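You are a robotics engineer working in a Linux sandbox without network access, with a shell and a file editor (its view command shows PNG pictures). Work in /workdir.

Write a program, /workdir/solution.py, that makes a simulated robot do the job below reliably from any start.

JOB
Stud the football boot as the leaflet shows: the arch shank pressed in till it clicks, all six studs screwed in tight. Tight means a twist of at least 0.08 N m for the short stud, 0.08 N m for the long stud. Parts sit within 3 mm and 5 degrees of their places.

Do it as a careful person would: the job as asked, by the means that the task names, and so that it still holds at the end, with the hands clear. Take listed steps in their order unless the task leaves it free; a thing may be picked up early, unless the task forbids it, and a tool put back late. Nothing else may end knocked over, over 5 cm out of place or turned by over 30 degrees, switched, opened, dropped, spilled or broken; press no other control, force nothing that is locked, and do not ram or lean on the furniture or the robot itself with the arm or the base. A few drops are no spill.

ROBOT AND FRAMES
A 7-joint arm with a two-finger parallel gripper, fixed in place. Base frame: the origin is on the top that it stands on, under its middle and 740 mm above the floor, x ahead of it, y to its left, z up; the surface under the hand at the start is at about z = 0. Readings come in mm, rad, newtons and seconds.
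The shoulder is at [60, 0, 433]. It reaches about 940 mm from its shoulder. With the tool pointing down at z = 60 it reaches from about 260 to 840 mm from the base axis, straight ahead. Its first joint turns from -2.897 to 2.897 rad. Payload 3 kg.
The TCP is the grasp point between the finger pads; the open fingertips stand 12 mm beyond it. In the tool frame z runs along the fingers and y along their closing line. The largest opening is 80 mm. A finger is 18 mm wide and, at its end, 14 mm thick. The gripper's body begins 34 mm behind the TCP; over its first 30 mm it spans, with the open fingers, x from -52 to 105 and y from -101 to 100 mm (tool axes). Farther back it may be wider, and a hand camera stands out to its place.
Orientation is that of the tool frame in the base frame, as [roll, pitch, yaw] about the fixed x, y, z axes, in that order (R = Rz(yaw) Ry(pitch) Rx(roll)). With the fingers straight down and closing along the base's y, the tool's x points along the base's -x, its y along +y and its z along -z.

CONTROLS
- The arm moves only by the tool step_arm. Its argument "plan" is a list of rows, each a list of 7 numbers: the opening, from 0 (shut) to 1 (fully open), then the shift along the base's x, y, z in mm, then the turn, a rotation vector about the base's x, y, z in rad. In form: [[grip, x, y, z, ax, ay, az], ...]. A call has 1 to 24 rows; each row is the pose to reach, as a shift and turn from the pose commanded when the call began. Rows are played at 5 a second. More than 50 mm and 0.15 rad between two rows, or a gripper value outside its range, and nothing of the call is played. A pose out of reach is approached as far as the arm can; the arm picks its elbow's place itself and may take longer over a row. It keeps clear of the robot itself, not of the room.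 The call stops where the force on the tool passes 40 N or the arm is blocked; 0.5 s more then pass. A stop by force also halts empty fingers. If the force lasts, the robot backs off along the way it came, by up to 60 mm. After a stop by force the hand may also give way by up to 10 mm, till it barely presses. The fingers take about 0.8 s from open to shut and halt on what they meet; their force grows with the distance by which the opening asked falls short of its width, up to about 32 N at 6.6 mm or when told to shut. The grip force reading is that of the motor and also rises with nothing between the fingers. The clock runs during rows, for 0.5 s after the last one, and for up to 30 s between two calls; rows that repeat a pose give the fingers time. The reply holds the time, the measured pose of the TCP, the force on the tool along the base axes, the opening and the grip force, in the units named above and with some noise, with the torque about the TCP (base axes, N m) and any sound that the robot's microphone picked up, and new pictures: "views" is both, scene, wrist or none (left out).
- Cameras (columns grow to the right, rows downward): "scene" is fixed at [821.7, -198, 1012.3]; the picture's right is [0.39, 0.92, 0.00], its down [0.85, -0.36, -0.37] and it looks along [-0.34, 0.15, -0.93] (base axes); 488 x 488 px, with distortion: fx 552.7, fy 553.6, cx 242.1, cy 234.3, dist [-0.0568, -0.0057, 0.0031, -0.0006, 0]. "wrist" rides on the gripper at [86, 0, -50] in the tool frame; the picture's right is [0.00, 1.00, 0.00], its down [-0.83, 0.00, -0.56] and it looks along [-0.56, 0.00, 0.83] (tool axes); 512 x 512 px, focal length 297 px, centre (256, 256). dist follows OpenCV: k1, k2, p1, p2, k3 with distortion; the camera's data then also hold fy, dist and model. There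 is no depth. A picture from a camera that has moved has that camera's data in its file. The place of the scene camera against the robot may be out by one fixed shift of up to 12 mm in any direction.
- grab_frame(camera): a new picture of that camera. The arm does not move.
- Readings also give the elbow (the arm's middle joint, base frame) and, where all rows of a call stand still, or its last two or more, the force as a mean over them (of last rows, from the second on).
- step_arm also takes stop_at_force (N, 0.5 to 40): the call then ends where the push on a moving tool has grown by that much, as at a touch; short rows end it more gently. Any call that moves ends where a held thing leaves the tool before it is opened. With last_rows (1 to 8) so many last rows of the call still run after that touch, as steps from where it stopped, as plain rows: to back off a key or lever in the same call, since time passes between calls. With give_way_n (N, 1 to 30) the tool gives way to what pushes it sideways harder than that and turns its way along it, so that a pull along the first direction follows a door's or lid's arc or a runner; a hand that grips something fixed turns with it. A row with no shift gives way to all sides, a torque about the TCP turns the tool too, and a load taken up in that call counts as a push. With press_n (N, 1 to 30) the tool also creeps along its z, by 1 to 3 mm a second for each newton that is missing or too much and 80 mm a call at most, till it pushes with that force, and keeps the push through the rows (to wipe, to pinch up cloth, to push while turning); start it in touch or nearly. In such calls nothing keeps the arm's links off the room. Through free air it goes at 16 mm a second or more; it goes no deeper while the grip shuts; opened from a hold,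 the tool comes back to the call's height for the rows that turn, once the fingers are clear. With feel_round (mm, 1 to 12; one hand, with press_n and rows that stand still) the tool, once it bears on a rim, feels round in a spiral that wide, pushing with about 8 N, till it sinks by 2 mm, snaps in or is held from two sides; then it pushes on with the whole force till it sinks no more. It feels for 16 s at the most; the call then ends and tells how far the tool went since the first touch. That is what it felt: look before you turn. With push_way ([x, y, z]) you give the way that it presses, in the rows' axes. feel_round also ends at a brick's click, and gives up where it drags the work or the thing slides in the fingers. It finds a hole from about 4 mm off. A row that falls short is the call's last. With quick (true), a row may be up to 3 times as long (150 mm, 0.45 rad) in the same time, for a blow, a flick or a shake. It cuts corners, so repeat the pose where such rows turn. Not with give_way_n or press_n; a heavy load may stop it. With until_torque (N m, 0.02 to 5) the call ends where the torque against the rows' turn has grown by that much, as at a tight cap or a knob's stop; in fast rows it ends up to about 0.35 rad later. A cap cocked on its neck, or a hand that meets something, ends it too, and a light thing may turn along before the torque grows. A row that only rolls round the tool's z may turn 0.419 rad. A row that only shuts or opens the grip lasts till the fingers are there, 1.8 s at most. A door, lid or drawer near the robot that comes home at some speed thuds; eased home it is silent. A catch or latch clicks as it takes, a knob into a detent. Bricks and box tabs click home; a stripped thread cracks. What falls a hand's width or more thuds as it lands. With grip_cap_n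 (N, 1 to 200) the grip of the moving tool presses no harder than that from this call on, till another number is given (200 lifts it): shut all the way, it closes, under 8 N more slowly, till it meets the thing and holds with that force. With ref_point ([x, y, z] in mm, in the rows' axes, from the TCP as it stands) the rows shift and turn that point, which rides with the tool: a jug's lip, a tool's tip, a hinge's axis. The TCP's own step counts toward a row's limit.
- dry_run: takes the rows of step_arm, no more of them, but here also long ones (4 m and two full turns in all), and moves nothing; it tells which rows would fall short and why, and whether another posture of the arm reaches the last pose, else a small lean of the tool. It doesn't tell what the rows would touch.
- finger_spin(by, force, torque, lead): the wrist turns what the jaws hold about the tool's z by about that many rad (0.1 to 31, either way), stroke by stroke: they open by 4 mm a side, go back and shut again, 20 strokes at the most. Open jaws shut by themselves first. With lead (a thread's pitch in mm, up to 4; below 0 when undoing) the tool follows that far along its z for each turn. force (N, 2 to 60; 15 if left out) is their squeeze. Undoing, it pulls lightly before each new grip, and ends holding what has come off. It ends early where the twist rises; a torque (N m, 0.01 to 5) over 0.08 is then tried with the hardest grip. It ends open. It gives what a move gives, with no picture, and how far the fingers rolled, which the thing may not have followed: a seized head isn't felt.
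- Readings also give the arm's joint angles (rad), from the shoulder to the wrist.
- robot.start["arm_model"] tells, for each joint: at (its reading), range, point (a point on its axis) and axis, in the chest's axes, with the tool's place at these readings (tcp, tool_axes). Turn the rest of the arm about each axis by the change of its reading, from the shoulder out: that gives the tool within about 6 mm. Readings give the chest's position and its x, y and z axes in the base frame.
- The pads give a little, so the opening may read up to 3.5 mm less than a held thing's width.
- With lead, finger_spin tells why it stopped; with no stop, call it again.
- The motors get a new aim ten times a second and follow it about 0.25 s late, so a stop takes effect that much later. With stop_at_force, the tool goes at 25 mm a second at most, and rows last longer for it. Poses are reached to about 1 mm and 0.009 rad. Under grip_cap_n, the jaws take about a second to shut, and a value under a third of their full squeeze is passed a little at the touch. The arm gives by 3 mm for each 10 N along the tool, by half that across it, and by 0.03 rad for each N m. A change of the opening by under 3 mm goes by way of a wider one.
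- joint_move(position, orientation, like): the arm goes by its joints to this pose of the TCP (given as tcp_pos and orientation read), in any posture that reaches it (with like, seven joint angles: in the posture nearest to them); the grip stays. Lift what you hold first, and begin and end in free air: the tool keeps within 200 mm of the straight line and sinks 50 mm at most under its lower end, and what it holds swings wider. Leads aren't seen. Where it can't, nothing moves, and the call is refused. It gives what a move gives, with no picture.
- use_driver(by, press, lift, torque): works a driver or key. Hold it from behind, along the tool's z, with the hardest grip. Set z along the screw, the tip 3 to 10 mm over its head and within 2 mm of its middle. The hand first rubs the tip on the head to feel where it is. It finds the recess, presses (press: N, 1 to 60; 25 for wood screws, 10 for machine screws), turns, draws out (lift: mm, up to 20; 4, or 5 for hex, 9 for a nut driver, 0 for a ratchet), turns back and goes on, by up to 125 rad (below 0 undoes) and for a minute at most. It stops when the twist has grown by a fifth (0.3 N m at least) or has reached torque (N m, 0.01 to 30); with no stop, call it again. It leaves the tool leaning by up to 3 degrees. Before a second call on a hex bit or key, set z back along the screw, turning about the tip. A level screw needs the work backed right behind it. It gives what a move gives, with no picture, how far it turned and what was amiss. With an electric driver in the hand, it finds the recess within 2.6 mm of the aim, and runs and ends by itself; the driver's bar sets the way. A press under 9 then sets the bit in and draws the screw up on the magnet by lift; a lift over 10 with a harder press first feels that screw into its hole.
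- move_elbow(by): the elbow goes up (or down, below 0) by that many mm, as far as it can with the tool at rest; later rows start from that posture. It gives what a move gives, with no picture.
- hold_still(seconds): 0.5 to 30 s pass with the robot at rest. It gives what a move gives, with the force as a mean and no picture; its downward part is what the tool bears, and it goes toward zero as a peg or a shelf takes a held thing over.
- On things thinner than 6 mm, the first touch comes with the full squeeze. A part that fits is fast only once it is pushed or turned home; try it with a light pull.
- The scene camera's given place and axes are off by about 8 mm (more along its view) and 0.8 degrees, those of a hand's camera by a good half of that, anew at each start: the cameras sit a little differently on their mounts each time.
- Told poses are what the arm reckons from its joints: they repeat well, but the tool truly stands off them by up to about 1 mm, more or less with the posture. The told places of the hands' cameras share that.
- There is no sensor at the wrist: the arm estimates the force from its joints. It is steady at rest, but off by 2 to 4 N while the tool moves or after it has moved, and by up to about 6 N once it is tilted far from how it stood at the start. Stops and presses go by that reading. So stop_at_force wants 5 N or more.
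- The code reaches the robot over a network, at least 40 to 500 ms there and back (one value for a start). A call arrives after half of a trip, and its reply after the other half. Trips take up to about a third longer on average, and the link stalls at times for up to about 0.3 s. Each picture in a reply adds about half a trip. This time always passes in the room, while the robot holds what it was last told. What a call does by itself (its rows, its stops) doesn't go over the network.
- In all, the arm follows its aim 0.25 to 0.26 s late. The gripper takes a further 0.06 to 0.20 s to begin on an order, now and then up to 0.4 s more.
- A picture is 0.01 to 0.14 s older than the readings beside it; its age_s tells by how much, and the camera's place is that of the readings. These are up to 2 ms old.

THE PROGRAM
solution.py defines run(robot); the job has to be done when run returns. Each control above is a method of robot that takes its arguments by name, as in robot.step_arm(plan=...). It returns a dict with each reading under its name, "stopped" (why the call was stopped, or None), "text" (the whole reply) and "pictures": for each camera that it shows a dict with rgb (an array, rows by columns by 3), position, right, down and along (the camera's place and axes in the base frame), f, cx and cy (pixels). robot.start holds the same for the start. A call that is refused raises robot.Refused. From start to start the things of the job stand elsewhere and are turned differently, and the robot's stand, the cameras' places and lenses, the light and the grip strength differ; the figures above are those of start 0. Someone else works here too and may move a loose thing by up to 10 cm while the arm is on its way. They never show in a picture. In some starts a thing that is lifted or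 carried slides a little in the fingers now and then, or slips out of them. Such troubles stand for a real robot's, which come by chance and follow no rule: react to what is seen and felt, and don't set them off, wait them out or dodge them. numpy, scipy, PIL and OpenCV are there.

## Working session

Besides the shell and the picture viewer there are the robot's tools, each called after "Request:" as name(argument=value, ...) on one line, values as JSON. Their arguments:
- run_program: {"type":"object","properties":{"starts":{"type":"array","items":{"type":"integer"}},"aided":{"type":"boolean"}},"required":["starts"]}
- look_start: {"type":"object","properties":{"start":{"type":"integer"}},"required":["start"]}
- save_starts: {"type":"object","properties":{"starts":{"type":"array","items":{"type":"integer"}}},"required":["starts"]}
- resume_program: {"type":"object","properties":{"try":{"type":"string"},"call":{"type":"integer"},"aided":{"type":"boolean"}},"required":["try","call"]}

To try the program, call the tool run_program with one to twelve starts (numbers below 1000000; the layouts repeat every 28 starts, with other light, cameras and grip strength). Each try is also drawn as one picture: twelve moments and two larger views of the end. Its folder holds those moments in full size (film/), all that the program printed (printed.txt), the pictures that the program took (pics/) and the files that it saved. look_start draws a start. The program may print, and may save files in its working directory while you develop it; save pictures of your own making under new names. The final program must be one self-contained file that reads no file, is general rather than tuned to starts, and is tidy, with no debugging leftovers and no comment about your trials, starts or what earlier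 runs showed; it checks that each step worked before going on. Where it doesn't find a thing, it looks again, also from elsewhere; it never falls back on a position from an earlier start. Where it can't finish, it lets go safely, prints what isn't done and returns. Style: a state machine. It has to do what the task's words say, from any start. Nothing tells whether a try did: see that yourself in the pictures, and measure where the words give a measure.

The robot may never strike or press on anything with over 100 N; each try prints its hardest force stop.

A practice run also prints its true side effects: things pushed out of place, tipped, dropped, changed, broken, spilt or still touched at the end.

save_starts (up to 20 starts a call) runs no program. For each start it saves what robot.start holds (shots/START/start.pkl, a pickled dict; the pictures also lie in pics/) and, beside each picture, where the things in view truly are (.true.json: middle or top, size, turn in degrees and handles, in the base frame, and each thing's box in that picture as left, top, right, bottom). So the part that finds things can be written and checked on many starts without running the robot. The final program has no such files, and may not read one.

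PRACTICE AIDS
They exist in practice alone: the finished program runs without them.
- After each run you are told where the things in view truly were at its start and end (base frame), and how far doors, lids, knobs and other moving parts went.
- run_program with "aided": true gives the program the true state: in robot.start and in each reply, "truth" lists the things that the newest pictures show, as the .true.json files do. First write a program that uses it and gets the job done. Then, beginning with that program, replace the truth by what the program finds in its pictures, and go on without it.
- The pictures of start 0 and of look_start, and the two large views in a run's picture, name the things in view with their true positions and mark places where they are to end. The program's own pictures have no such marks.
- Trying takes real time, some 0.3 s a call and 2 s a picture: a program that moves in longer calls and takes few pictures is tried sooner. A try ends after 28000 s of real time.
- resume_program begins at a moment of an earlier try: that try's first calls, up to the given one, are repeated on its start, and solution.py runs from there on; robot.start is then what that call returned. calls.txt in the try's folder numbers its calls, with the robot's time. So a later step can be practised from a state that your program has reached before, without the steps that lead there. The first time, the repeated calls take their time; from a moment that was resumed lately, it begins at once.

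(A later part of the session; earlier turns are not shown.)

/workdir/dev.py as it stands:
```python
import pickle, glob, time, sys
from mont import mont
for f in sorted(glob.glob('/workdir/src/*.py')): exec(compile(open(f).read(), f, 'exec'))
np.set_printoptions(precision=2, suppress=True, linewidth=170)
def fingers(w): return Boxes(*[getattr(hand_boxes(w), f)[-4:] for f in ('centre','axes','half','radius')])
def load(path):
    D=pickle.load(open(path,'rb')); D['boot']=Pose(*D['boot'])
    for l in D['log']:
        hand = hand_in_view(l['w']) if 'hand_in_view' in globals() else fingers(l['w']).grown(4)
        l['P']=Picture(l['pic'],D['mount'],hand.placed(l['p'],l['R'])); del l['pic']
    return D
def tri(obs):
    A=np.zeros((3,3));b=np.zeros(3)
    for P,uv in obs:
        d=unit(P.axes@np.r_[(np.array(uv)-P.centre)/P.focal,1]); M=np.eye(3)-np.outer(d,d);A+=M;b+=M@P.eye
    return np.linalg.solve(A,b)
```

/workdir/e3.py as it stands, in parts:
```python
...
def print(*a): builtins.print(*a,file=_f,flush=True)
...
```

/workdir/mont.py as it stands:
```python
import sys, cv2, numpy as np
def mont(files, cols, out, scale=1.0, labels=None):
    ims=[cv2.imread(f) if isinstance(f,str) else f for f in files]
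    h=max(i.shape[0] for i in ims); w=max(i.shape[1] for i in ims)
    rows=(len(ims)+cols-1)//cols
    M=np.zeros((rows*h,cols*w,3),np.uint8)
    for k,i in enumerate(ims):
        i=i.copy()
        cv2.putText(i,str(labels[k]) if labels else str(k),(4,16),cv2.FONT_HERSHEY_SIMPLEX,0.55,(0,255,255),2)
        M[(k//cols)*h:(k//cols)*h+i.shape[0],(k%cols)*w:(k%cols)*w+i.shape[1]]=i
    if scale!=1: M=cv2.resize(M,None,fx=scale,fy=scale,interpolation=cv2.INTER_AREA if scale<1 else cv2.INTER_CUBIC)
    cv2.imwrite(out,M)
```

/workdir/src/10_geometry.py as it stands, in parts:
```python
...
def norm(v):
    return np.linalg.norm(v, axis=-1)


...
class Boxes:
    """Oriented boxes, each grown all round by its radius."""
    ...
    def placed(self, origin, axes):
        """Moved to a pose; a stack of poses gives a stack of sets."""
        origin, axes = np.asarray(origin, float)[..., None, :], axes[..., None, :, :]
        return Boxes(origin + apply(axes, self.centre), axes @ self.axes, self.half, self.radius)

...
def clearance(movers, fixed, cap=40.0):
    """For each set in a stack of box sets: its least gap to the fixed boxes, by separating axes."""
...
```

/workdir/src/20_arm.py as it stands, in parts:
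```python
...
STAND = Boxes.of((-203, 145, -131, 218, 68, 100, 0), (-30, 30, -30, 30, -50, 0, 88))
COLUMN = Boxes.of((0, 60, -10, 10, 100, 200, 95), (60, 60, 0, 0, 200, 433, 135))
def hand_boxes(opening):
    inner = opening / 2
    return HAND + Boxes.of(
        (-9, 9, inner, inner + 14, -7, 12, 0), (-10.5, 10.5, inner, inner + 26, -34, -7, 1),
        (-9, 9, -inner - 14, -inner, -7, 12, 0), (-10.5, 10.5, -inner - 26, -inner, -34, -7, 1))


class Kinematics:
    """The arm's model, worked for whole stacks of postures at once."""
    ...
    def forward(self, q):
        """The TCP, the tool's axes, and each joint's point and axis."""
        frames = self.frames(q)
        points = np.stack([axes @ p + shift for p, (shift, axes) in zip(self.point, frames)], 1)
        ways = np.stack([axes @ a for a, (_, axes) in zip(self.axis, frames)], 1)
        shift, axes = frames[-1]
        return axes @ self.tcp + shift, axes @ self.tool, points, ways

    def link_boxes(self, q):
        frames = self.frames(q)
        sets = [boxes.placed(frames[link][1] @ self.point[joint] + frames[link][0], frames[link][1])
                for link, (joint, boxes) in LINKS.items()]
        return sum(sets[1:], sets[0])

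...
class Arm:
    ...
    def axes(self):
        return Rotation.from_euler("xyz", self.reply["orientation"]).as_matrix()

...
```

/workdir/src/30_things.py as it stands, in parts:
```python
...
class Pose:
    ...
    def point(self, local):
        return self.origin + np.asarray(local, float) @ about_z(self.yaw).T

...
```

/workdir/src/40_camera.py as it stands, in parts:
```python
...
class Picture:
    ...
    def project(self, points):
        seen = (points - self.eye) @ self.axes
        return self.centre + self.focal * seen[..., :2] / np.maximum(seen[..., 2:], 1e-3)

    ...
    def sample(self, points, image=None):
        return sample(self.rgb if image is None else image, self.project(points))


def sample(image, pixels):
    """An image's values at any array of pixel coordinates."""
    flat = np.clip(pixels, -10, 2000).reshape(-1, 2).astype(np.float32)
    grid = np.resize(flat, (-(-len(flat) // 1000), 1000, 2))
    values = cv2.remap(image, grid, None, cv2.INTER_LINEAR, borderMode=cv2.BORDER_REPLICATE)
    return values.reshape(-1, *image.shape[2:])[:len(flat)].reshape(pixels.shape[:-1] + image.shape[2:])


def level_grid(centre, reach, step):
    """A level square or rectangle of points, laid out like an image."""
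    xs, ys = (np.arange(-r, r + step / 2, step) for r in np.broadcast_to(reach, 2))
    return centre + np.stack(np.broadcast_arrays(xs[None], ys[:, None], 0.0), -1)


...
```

View /workdir/tmp/scenes.png

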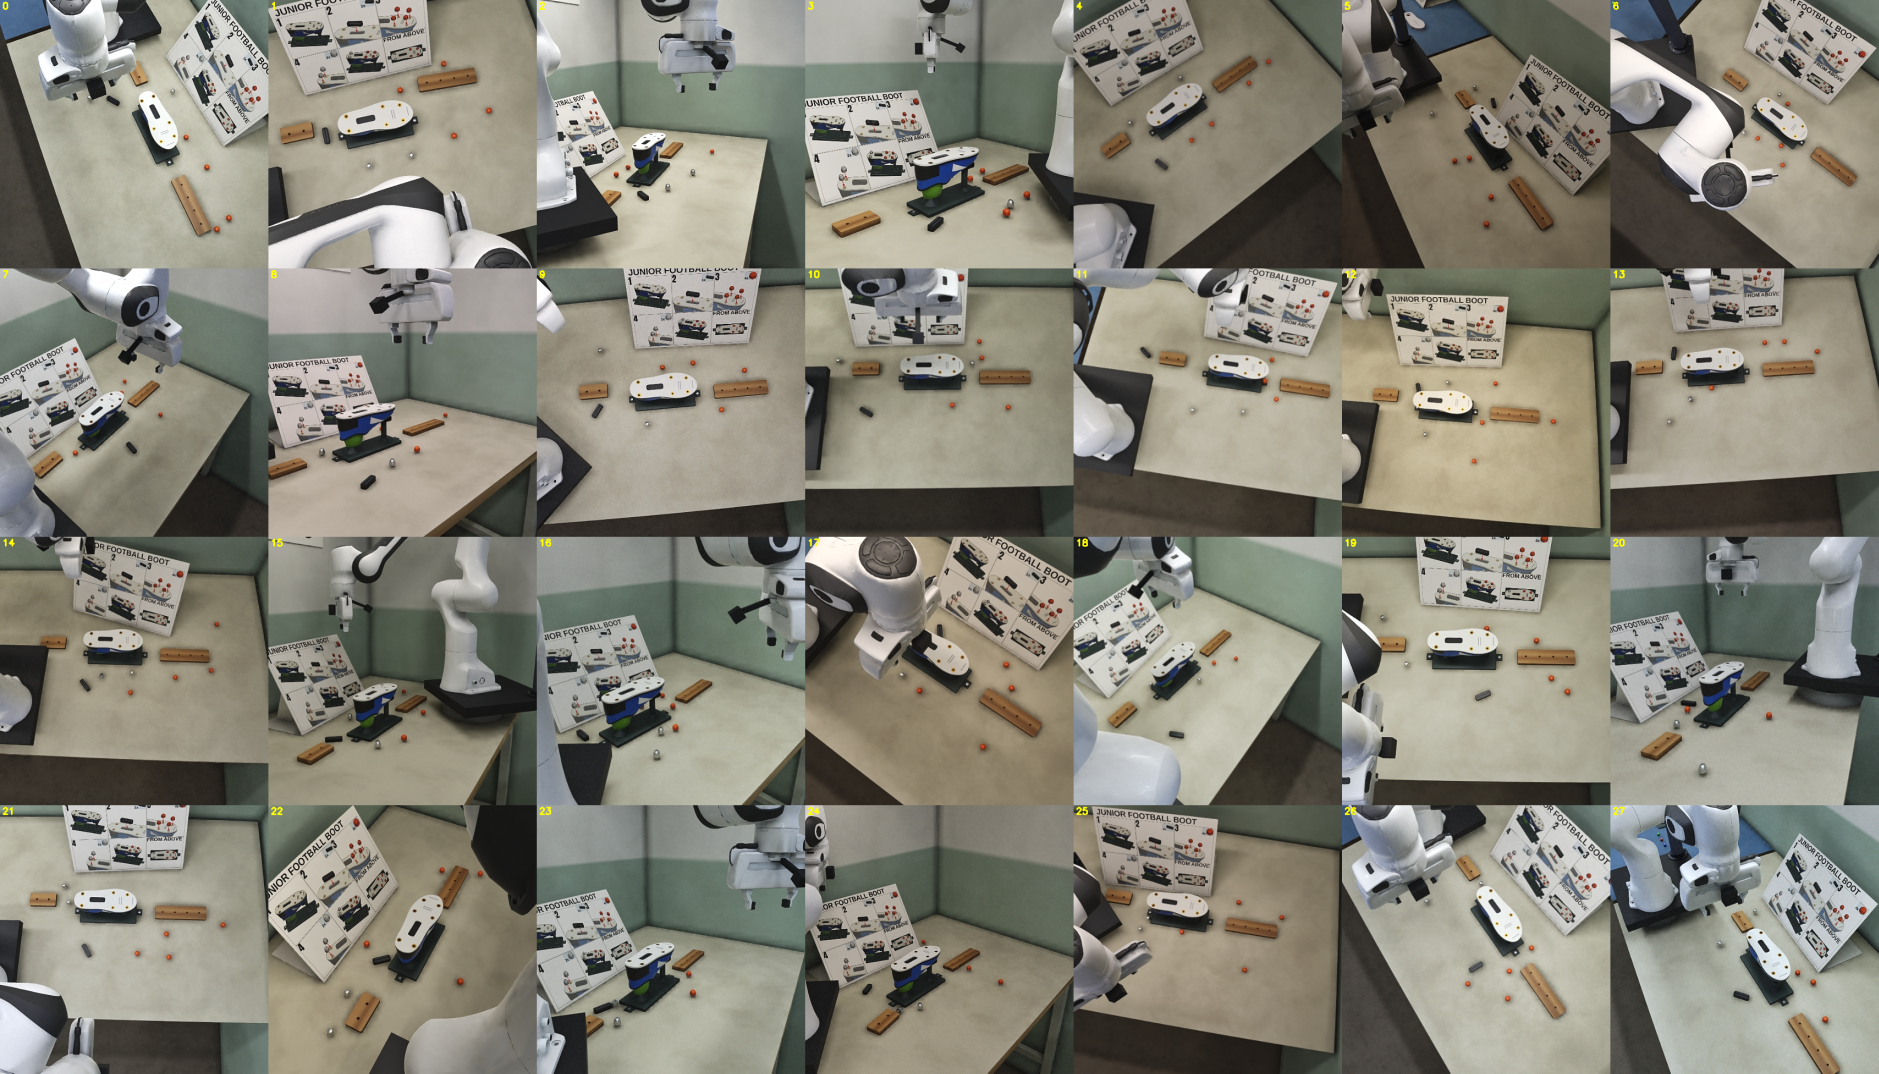

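```bash
cd /workdir && python3 -c "
from mont import mont
mont(['shots/%d/pics/000_wrist.png'%i for i in range(28)],7,'tmp/wrists.png',0.5)
"; python3 - <<'E'
import pickle,json,numpy as np
np.set_printoptions(precision=0,suppress=True,linewidth=170)
for i in range(28):
    s=pickle.load(open(f'/workdir/shots/{i}/start.pkl','rb'))
    T={}
    for c in ('scene','wrist'):
        j=json.load(open(f'/workdir/shots/{i}/pics/000_{c}.true.json'))
        j=j if isinstance(j,list) else j.get('things',j)
        for t in j: T[tuple(t['centre'])]=t
    L=[t for t in T.values() if t['name']=='leaflet']
    print(i,np.array(s['tcp_pos']),np.round(s['orientation'],2).tolist(),np.round(s['joint angles'],1).tolist(),[ (np.array(t['centre']),t['yaw']) for t in L], len(T))
E
```

```text
0 [ 464. -140.  401.] [3.14, 0.0, 3.14] [-0.2, -0.3, -0.1, 2.5, -0.1, 1.0, -0.3] [] 7
1 [542. -63. 368.] [-3.14, 0.0, 3.14] [0.4, -0.1, -0.6, 2.4, -0.1, 0.9, -0.1] [] 7
2 [-130. -367.  365.] [3.14, 0.0, -3.14] [-2.0, -0.3, -0.0, 2.6, -0.0, 0.9, -2.0] [] 6
3 [ 443. -265.  342.] [3.14, 0.0, -3.14] [-0.6, -0.1, 0.0, 2.5, 0.0, 0.8, -0.6] [(array([ 616., -166.,  133.]), -137.0)] 9
4 [415. 154. 384.] [-3.14, 0.0, -3.14] [0.4, -0.4, 0.0, 2.6, 0.0, 0.9, 0.4] [(array([687.,  21., 133.]), -48.0)] 9
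5 [ 462. -120.  327.] [3.14, 0.0, 3.14] [0.3, -0.3, -0.6, 2.6, -0.2, 0.8, -0.1] [] 7
6 [367. 325. 364.] [-3.14, 0.0, -3.14] [0.8, -0.2, 0.1, 2.5, 0.0, 0.9, 0.8] [] 7
7 [539. -15. 368.] [3.14, 0.0, -3.14] [-0.0, -0.1, -0.0, 2.4, -0.0, 0.9, -0.0] [] 6
8 [ 393. -348.  347.] [3.14, -0.0, 3.14] [-0.8, -0.1, -0.0, 2.4, 0.0, 0.8, -0.8] [] 5
9 [371. 137. 404.] [3.14, 0.0, -3.14] [0.4, -0.6, 0.0, 2.7, 0.0, 1.0, 0.4] [] 8
10 [ 153. -465.  383.] [-3.14, 0.0, -3.14] [-1.4, -0.2, 0.0, 2.4, 0.0, 0.9, -1.4] [(array([ 369., -401.,  133.]), -89.0)] 9
11 [370. 387. 319.] [3.14, 0.0, -3.14] [0.9, 0.0, 0.0, 2.4, 0.0, 0.8, 0.9] [(array([510., 528., 133.]), -3.0)] 9
12 [158. 487. 332.] [-3.14, 0.0, -3.14] [1.4, -0.0, 0.0, 2.4, 0.0, 0.8, 1.4] [(array([383., 518., 133.]), 3.0)] 9
13 [444. 341. 319.] [3.14, 0.0, 3.14] [0.7, 0.1, 0.0, 2.3, 0.0, 0.8, 0.7] [(array([494., 466., 133.]), 0.0)] 10
14 [296. 385. 351.] [3.14, 0.0, -3.14] [1.0, -0.2, 0.0, 2.5, 0.0, 0.8, 1.0] [(array([429., 467., 133.]), -16.0)] 9
15 [ 454. -172.  314.] [3.14, 0.0, 3.14] [0.4, -0.3, -0.9, 2.6, -0.3, 0.7, -0.2] [(array([ 557., -159.,  133.]), -131.0)] 8
16 [503. 244. 308.] [-3.14, 0.0, 3.14] [0.5, 0.1, 0.0, 2.4, -0.0, 0.7, 0.5] [] 7
17 [438.  82. 365.] [-3.14, -0.0, -3.14] [0.2, -0.4, 0.0, 2.7, 0.0, 0.9, 0.2] [] 6
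18 [480. 278. 392.] [3.14, 0.0, -3.14] [0.5, -0.1, 0.1, 2.3, 0.0, 0.9, 0.6] [(array([445., 551., 133.]), 8.0)] 8
19 [ 341. -315.  367.] [-3.14, 0.0, -3.14] [-0.8, -0.3, -0.0, 2.6, -0.0, 0.9, -0.8] [] 7
20 [  -2. -377.  342.] [-3.14, 0.0, 3.14] [-1.7, -0.4, -0.0, 2.7, -0.0, 0.8, -1.7] [(array([ 229., -555.,  133.]), -180.0)] 9
21 [ 450. -182.  413.] [3.14, 0.0, 3.14] [-0.1, -0.3, -0.3, 2.5, -0.1, 1.0, -0.3] [] 7
22 [540. 125. 346.] [3.14, -0.0, 3.14] [0.2, -0.0, 0.0, 2.4, 0.0, 0.8, 0.3] [] 8
23 [ 134. -538.  316.] [-3.14, 0.0, 3.14] [-1.4, 0.1, -0.0, 2.2, 0.0, 0.8, -1.4] [] 5
24 [ 78. 412. 327.] [3.14, 0.0, -3.14] [1.2, -0.3, 0.3, 2.6, 0.1, 0.8, 1.4] [(array([203., 515., 133.]), 42.0)] 8
25 [401. 140. 383.] [-3.14, 0.0, 3.14] [0.4, -0.5, 0.0, 2.7, 0.0, 0.9, 0.4] [] 7
26 [ 426. -168.  415.] [3.14, 0.0, 3.14] [-0.4, -0.4, -0.0, 2.6, -0.0, 1.0, -0.4] [] 7
27 [435. 124. 332.] [-3.14, 0.0, 3.14] [0.3, -0.3, 0.0, 2.7, 0.0, 0.8, 0.3] [] 7
```

View /workdir/tmp/wrists.png

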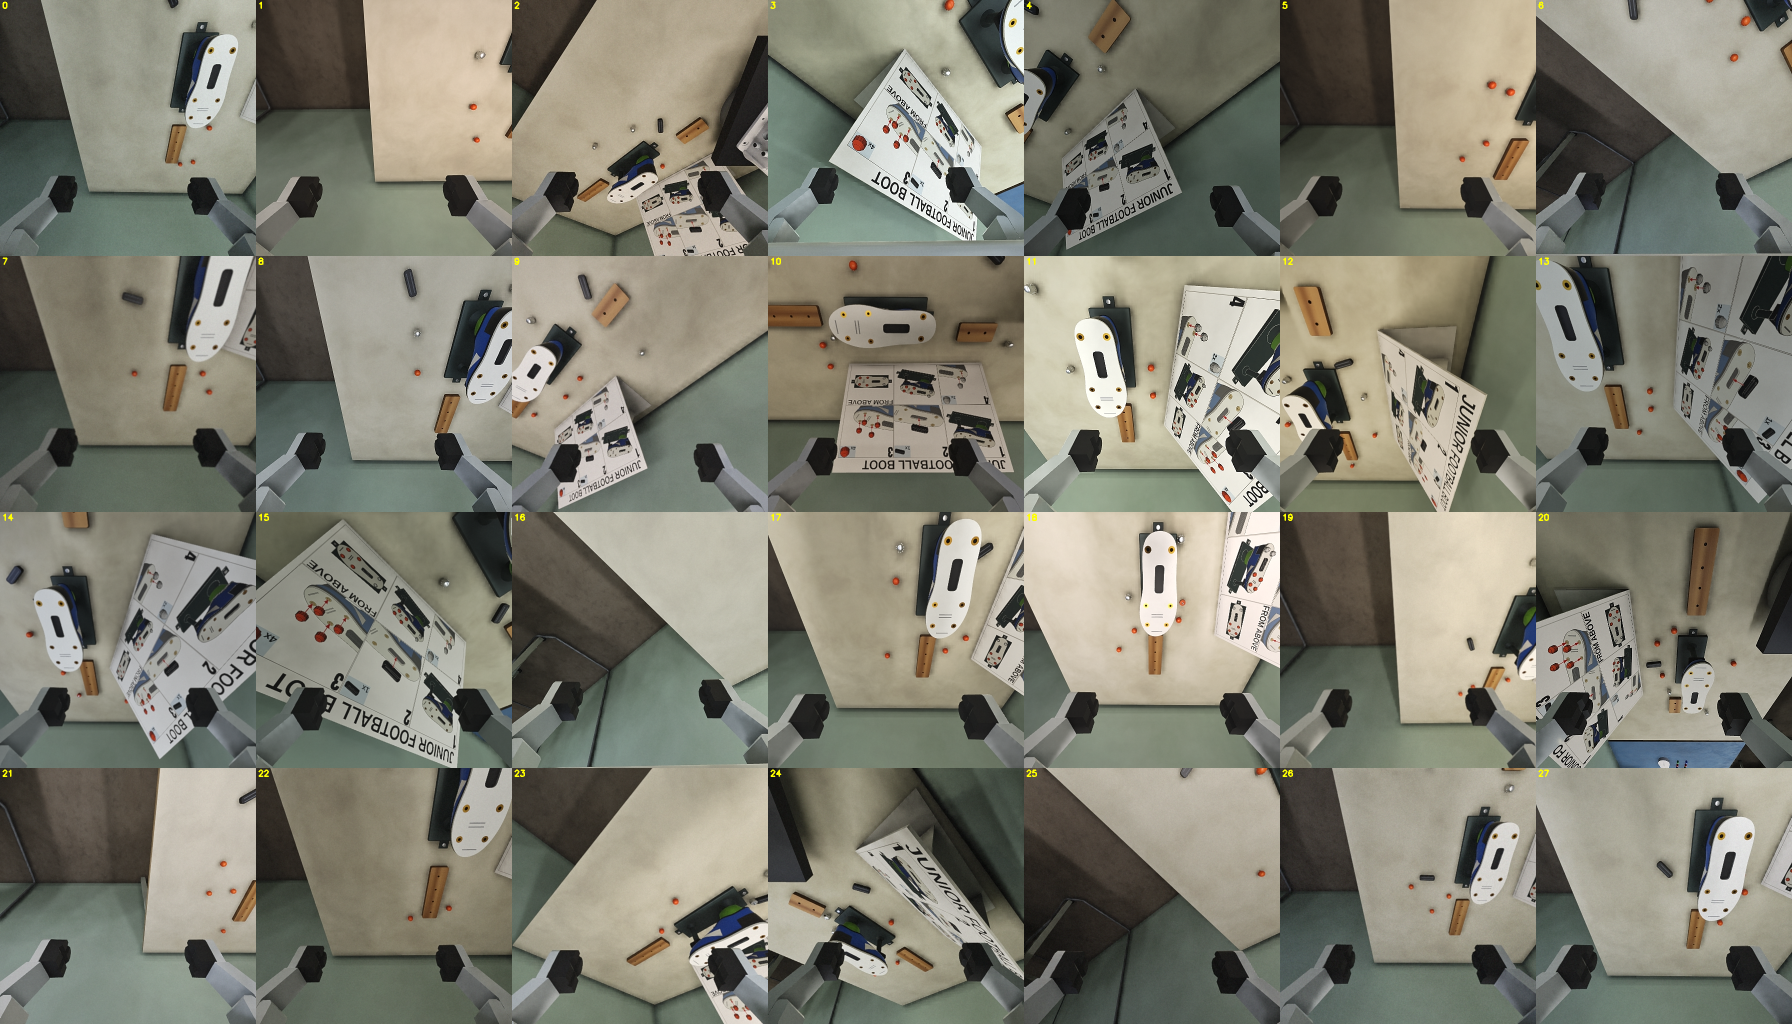

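```bash
cd /workdir && cat > crops.py <<'E'
from dev import *
import sys
def crop(P,c,half=22,size=150):
    uv=P.project(np.array(c,float)); s=P.focal/norm(P.eye-c)*half
    M=np.array([[size/2/s,0,size/2-uv[0]*size/2/s],[0,size/2/s,size/2-uv[1]*size/2/s]])
    return cv2.warpAffine(P.rgb.astype(np.uint8)[...,::-1].copy(),M,(size,size),flags=cv2.INTER_CUBIC),M
if __name__=='__main__':
    ims=[];lab=[]
    for f in sorted(glob.glob('runs/00[89]*/log.pkl')):
        try: D=load(f)
        except Exception as e: continue
        for l in D['log']:
            if l['name']=='close' and sys.argv[1] in l['part']['name']:
                ims.append(crop(l['P'],np.array(l['part']['centre']))[0]); lab.append(f.split('start')[1].split('/')[0]+' t%.0f d%.0f'%(l['part']['tilt'],norm(l['P'].eye-l['part']['centre'])))
    print(len(ims)); mont(ims,12,'tmp/crops.png',1,lab)
E
python3 crops.py long
```

```text
67
```

View /workdir/tmp/crops.png

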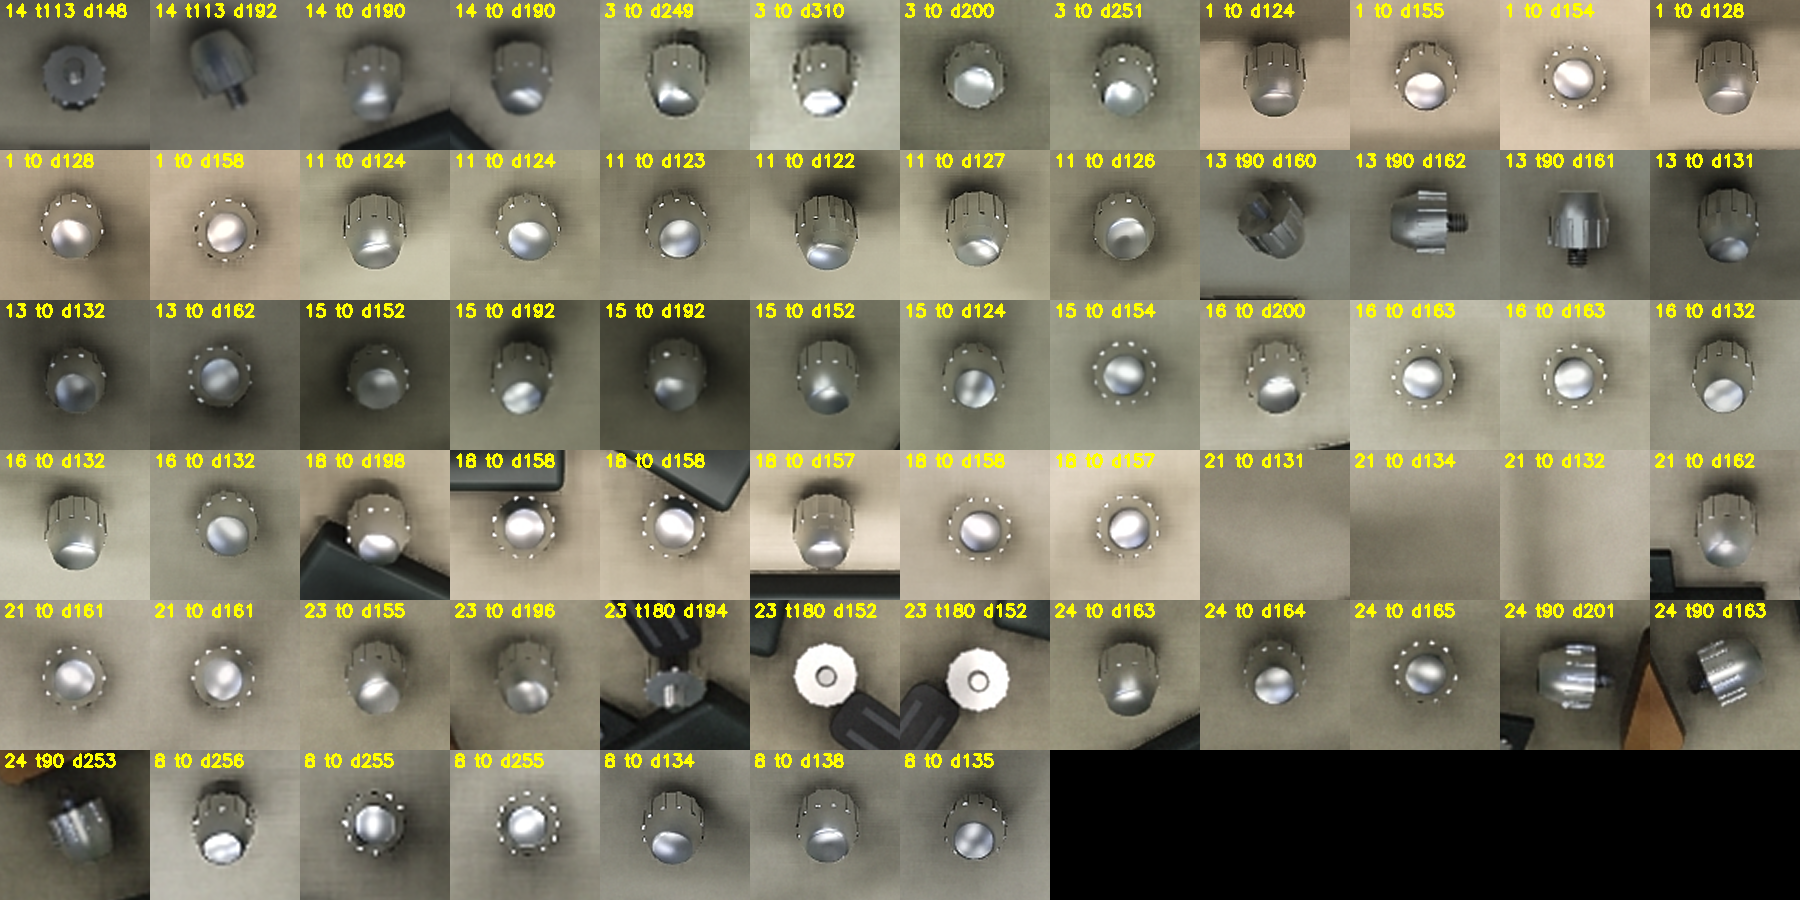

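```bash
cd /workdir && grep -h TROUBLE runs/00[89]*/notes.txt | cut -c1-260 | sed 's/joint_move was refused://' | head -40; python3 - <<'E'
import pickle,numpy as np
s=pickle.load(open('/workdir/shots/0/start.pkl','rb'))
print(s['arm_model']['range'])
exec(open('/workdir/dev.py').read())
K=Kinematics(s); print(K.point,K.axis,K.tcp,K.tool)
E
```

```text
TROUBLE close  it found no way there; nothing moved [-0.07  0.12  0.53  2.95 -1.24  0.35 -1.27] [-0.88  1.26  0.88  2.77 -2.71  0.78 -1.89]
TROUBLE close  it found no way there; nothing moved [-0.84  1.21  0.88  2.77 -2.72  0.75 -1.82] [ 0.45  1.33  0.22  0.89  0.06  0.93 -1.62]
TROUBLE close  it found no way there; nothing moved [-0.84  1.21  0.88  2.77 -2.72  0.75 -1.82] [ 0.46  1.32  0.2   0.89  0.08  0.93 -1.63]
TROUBLE close  it found no way there; nothing moved [-0.84  1.21  0.88  2.77 -2.72  0.75 -1.82] [ 0.46  1.32  0.2   0.89  0.08  0.93 -1.63]
TROUBLE close  it found no way there; nothing moved [-0.84  1.21  0.88  2.77 -2.72  0.75 -1.82] [ 0.48  1.32  0.16  0.89  0.13  0.93 -1.65]
TROUBLE close  it found no way there; nothing moved [-0.84  1.21  0.88  2.77 -2.72  0.75 -1.82] [ 0.45  1.33  0.22  0.89  0.06  0.93 -1.62]
TROUBLE find the arm did not get where it was sent: None [ 0.55 -0.   -0.28  2.17  0.42  1.43  0.64] [ 0.3  -0.   -0.02  2.17  0.42  1.43  0.64]
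TROUBLE find the arm did not get where it was sent: the force on the tool passed its limit at 40 N (the readings are from after the stop); the commanded pose is now the measured one [1.33 0.21 0.14 1.9  0.35 1.51 0.64] [1.58 0.24 0.23 1.86 0.35 1.5  0.67]
TROUBLE find the arm did not get where it was sent: the arm was blocked (hand on something outside); the commanded pose is now the measured one [1.33 0.21 0.14 1.9  0.35 1.5  0.64] [1.53 0.24 0.29 1.86 0.34 1.49 0.68]
TROUBLE find the arm did not get where it was sent: the arm was blocked (hand on something outside); the commanded pose is now the measured one [1.33 0.21 0.14 1.9  0.35 1.5  0.64] [1.74 0.23 0.06 1.86 0.38 1.51 0.64]
TROUBLE find the arm did not get where it was sent: the arm was blocked (hand on something outside); the commanded pose is now the measured one [1.33 0.21 0.15 1.9  0.35 1.5  0.65] [ 1.8   0.23 -0.01  1.86  0.39  1.51  0.63]
TROUBLE close  it found no way there; nothing moved [-1.39  1.38  2.31  2.69 -0.72  1.93 -2.74] [-1.5   1.26  1.49  2.99 -1.49  1.49 -2.73]
TROUBLE close  it found no way there; nothing moved [ 1.01 -0.61 -0.76  2.89 -1.24  1.45 -2.75] [ 1.65 -1.11 -1.62  3.   -1.43  1.35 -2.74]
TROUBLE close  it found no way there; nothing moved [ 1.01 -0.61 -0.76  2.89 -1.24  1.45 -2.75] [ 1.65 -1.11 -1.62  3.   -1.43  1.35 -2.74]
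TROUBLE close  it found no way there; nothing moved [ 1.01 -0.61 -0.76  2.89 -1.24  1.45 -2.75] [ 1.65 -1.11 -1.62  3.   -1.43  1.35 -2.74]
TROUBLE close  it found no way there; nothing moved [ 1.01 -0.61 -0.76  2.89 -1.24  1.45 -2.75] [ 1.65 -1.11 -1.62  3.   -1.43  1.35 -2.74]
TROUBLE close  it found no way there; nothing moved [ 1.01 -0.61 -0.76  2.89 -1.24  1.45 -2.75] [ 1.65 -1.11 -1.62  3.   -1.43  1.35 -2.74]
TROUBLE close  it found no way there; nothing moved [ 1.01 -0.61 -0.76  2.89 -1.24  1.45 -2.75] [ 1.65 -1.11 -1.62  3.   -1.43  1.35 -2.74]
TROUBLE close  it found no way there; nothing moved [ 1.01 -0.61 -0.76  2.89 -1.24  1.45 -2.75] [ 1.65 -1.11 -1.62  3.   -1.43  1.35 -2.74]
TROUBLE survey  it found no way there; nothing moved [ 1.68  0.33  0.07  1.86 -0.47  1.39 -0.68] [ 2.14  0.04  0.03  2.23 -0.25  1.42 -0.34]
TROUBLE survey  it found no way there; nothing moved [ 1.68  0.33  0.07  1.86 -0.47  1.39 -0.68] [ 1.95  0.05  0.23  2.23 -0.25  1.42 -0.33]
TROUBLE survey  it found no way there; nothing moved [ 1.68  0.33  0.07  1.86 -0.47  1.39 -0.68] [ 2.2   0.04 -0.03  2.23 -0.25  1.42 -0.34]
TROUBLE survey  it found no way there; nothing moved [ 1.68  0.33  0.07  1.86 -0.47  1.39 -0.68] [ 1.9   0.05  0.28  2.23 -0.26  1.42 -0.33]
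TROUBLE close  it found no way there; nothing moved [ 2.13  0.68 -1.39  2.42  0.58  1.48  1.07] [ 1.26  0.61 -0.31  2.76  1.17  0.03  1.38]
TROUBLE find the arm did not get where it was sent: the force on the tool passed its limit at 40 N (the readings are from after the stop); the commanded pose is now the measured one [-0.69 -0.36  0.31  2.61 -0.63  0.91 -1.28] [-0.33 -0.35  0.37  2.58 -0.57  0.
TROUBLE find the arm did not get where it was sent: the arm was blocked (hand on something outside); the commanded pose is now the measured one [-0.69 -0.36  0.31  2.61 -0.62  0.91 -1.28] [-0.27 -0.34  0.31  2.58 -0.6   1.   -1.19]
TROUBLE find the arm did not get where it was sent: the arm was blocked (hand on something outside); the commanded pose is now the measured one [-0.69 -0.36  0.31  2.61 -0.62  0.91 -1.28] [ 0.   -0.32  0.05  2.57 -0.68  1.05 -1.12]
TROUBLE find the arm did not get where it was sent: the arm was blocked (hand on something outside); the commanded pose is now the measured one [-0.68 -0.36  0.31  2.61 -0.61  0.91 -1.28] [-0.22 -0.11  0.25  2.31 -0.49  1.31 -0.8 ]
TROUBLE close  it found no way there; nothing moved [-1.49  0.27  0.28  2.86 -1.29  0.08 -2.03] [-1.21  0.03  0.07  2.86  0.68  0.7   0.33]
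TROUBLE close  it found no way there; nothing moved [-1.49  0.27  0.28  2.86 -1.29  0.08 -2.03] [-1.14  0.03 -0.01  2.86  0.68  0.7   0.33]
TROUBLE close  it found no way there; nothing moved [-1.49  0.27  0.28  2.86 -1.29  0.08 -2.03] [-1.4   0.03  0.26  2.86  0.67  0.7   0.33]
TROUBLE close  it found no way there; nothing moved [-1.49  0.27  0.28  2.86 -1.29  0.08 -2.03] [-0.91  0.03 -0.23  2.86  0.69  0.71  0.32]
TROUBLE find the arm did not get where it was sent: None [-0.22 -0.01  0.52  2.17 -0.39  1.44 -0.61] [ 0.07 -0.01  0.23  2.17 -0.39  1.44 -0.61]
[[-2.86234, 2.86234], [-1.72788, 1.72788], [-2.86234, 2.86234], [0.10472, 3.03687], [-2.86234, 2.86234], [-0.57596, 3.12414], [-3.64774, 2.07694]]
[[  60.1    -0.1   433.  ]
 [  60.1    -0.1   433.  ]
 [  60.13   -0.07  749.05]
 [ 142.65   -0.1   749.  ]
 [  60.17   -0.04 1132.99]
 [  60.17   -0.04 1132.99]
 [ -27.8    -0.06 1239.97]] [[ 0.  0.  1.]
 [-0.  1.  0.]
 [ 0.  0.  1.]
 [-0.  1. -0.]
 [ 0.  0.  1.]
 [ 0.  1. -0.]
 [-0.  0.  1.]] [ -27.82   -0.05 1339.97] [[ 1.  0. -0.]
 [-0.  1.  0.]
 [ 0. -0.  1.]]
```

```bash
cd /workdir && python3 - <<'E'
exec(open('/workdir/dev.py').read())
s=pickle.load(open('/workdir/shots/0/start.pkl','rb'))
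K=Kinematics(s)
Q=np.array([[-0.07,0.12,0.53,2.95,-1.24,0.35,-1.27],[-0.88,1.26,0.88,2.77,-2.71,0.78,-1.89],[-0.84,1.21,0.88,2.77,-2.72,0.75,-1.82],[-1.39,1.38,2.31,2.69,-0.72,1.93,-2.74],[-1.5,1.26,1.49,2.99,-1.49,1.49,-2.73],[1.01,-0.61,-0.76,2.89,-1.24,1.45,-2.75],[1.65,-1.11,-1.62,3.,-1.43,1.35,-2.74],[1.68,0.33,0.07,1.86,-0.47,1.39,-0.68],[2.14,0.04,0.03,2.23,-0.25,1.42,-0.34],[2.13,0.68,-1.39,2.42,0.58,1.48,1.07],[1.26,0.61,-0.31,2.76,1.17,0.03,1.38],[-1.49,0.27,0.28,2.86,-1.29,0.08,-2.03],[-1.21,0.03,0.07,2.86,0.68,0.7,0.33]])
tcp,tool,pts,_=K.forward(Q)
H=hand_boxes(80).placed(tcp,tool); L=K.link_boxes(Q)
def sub(B,i): return Boxes(B.centre[:,i],B.axes[:,i],B.half[i],B.radius[i])
for i in range(len(Q)):
    print(i,'tcp',tcp[i].round(),'wrist',pts[i,5].round(),'hand-col %.0f hand-stand %.0f l45-col %.0f l45-stand %.0f'%(clearance(H,COLUMN,200)[i],clearance(H,STAND,200)[i],clearance(sub(L,[1,3]),COLUMN,200)[i],clearance(sub(L,[1,2,3]),STAND,200)[i]))
E
cat runs/009_start12/calls.txt | head; grep -l "2.14  0.04" runs/*/notes.txt
```

```text
0 tcp [276. 138. 141.] wrist [265. 105. 364.] hand-col 33 hand-stand 103 l45-col -59 l45-stand 194
1 tcp [259. 263.  83.] wrist [268. 110. 248.] hand-col 68 hand-stand 40 l45-col -37 l45-stand 56
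2 tcp [256. 261.  83.] wrist [269. 112. 251.] hand-col 65 hand-stand 37 l45-col -33 l45-stand 62
3 tcp [273. 116. 428.] wrist [290.  77. 649.] hand-col 60 hand-stand 200 l45-col 45 l45-stand 200
4 tcp [259.  97. 180.] wrist [278.  59. 400.] hand-col 33 hand-stand 93 l45-col -66 l45-stand 200
5 tcp [369. -51. 323.] wrist [303.  52. 511.] hand-col 80 hand-stand 200 l45-col -35 l45-stand 200
6 tcp [255.  97. 179.] wrist [274.  59. 400.] hand-col 31 hand-stand 90 l45-col -69 l45-stand 200
7 tcp [ 47. 551. 340.] wrist [-32. 533. 550.] hand-col 200 hand-stand 200 l45-col 200 l45-stand 200
8 tcp [-134.  368.  343.] wrist [-189.  365.  561.] hand-col 200 hand-stand 200 l45-col 187 l45-stand 200
9 tcp [297. 223. 244.] wrist [335. 299. 452.] hand-col 133 hand-stand 197 l45-col 200 l45-stand 200
10 tcp [306. 121.  65.] wrist [218. 191. 260.] hand-col 48 hand-stand 56 l45-col 43 l45-stand 101
11 tcp [ 241. -228.  128.] wrist [ 153. -234.  335.] hand-col 99 hand-stand 103 l45-col -29 l45-stand 170
12 tcp [ 212. -229.  174.] wrist [ 172. -243.  395.] hand-col 50 hand-stand 94 l45-col 63 l45-stand 200
1 2.2 s joint_move
2 2.4 s grab_frame
3 4.3 s joint_move
4 4.5 s grab_frame
5 6.8 s joint_move
6 9.0 s joint_move
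7 9.2 s grab_frame
8 12.5 s joint_move
9 14.8 s joint_move
10 15.8 s joint_move
runs/009_start16/notes.txt
```

```bash
cd /workdir && python3 - <<'E'
exec(open('/workdir/dev.py').read())
D=load('runs/009_start1/log.pkl'); b=D['boot']
ims=[]
g=level_grid(np.zeros(3),(130,60),0.25)
acc=[]
for l in D['log']:
    if l['name']=='calib': acc.append(l['P'].sample(b.point(g)))
m=np.min(acc,0)
mask=(m[...,2]>0.75*np.median(m[200:280,800:900,2])).astype(np.uint8)
c,_=cv2.findContours(mask,cv2.RETR_EXTERNAL,cv2.CHAIN_APPROX_NONE); c=max(c,key=cv2.contourArea)
p=cv2.approxPolyDP(c,4,True)[:,0]*0.25+[-130,-60]; print(p.round().astype(int).tolist())
im=np.median(acc,0).astype(np.uint8)[...,::-1].copy(); cv2.polylines(im,[c],True,(0,0,255))
cv2.imwrite('tmp/a.png',im)
E
```

```text
[[130, -18], [126, -20], [117, -7], [112, -9], [109, -8], [109, -11], [106, -10], [105, -15], [104, -15], [106, -16], [110, -23], [112, -23], [111, -22], [115, -24], [104, -29], [101, -32], [101, -36], [98, -36], [95, -40], [107, -60], [56, -60], [53, -56], [55, -58], [60, -56], [64, -58], [70, -56], [69, -55], [72, -56], [74, -55], [73, -55], [76, -54], [77, -49], [78, -51], [80, -50], [83, -40], [84, -42], [86, -40], [90, -42], [92, -38], [92, -42], [96, -33], [94, -26], [74, -38], [53, -41], [26, -40], [12, -36], [-16, -32], [-75, -31], [-91, -27], [-99, -20], [-104, -9], [-105, 5], [-103, 13], [-98, 20], [-91, 26], [-82, 30], [-66, 32], [-28, 34], [23, 42], [43, 41], [63, 37], [86, 27], [98, 17], [104, 2], [105, 11], [109, 15], [108, 16], [115, 17], [116, 16], [117, 17], [118, 14], [123, 18], [126, 16], [130, 16]]
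```

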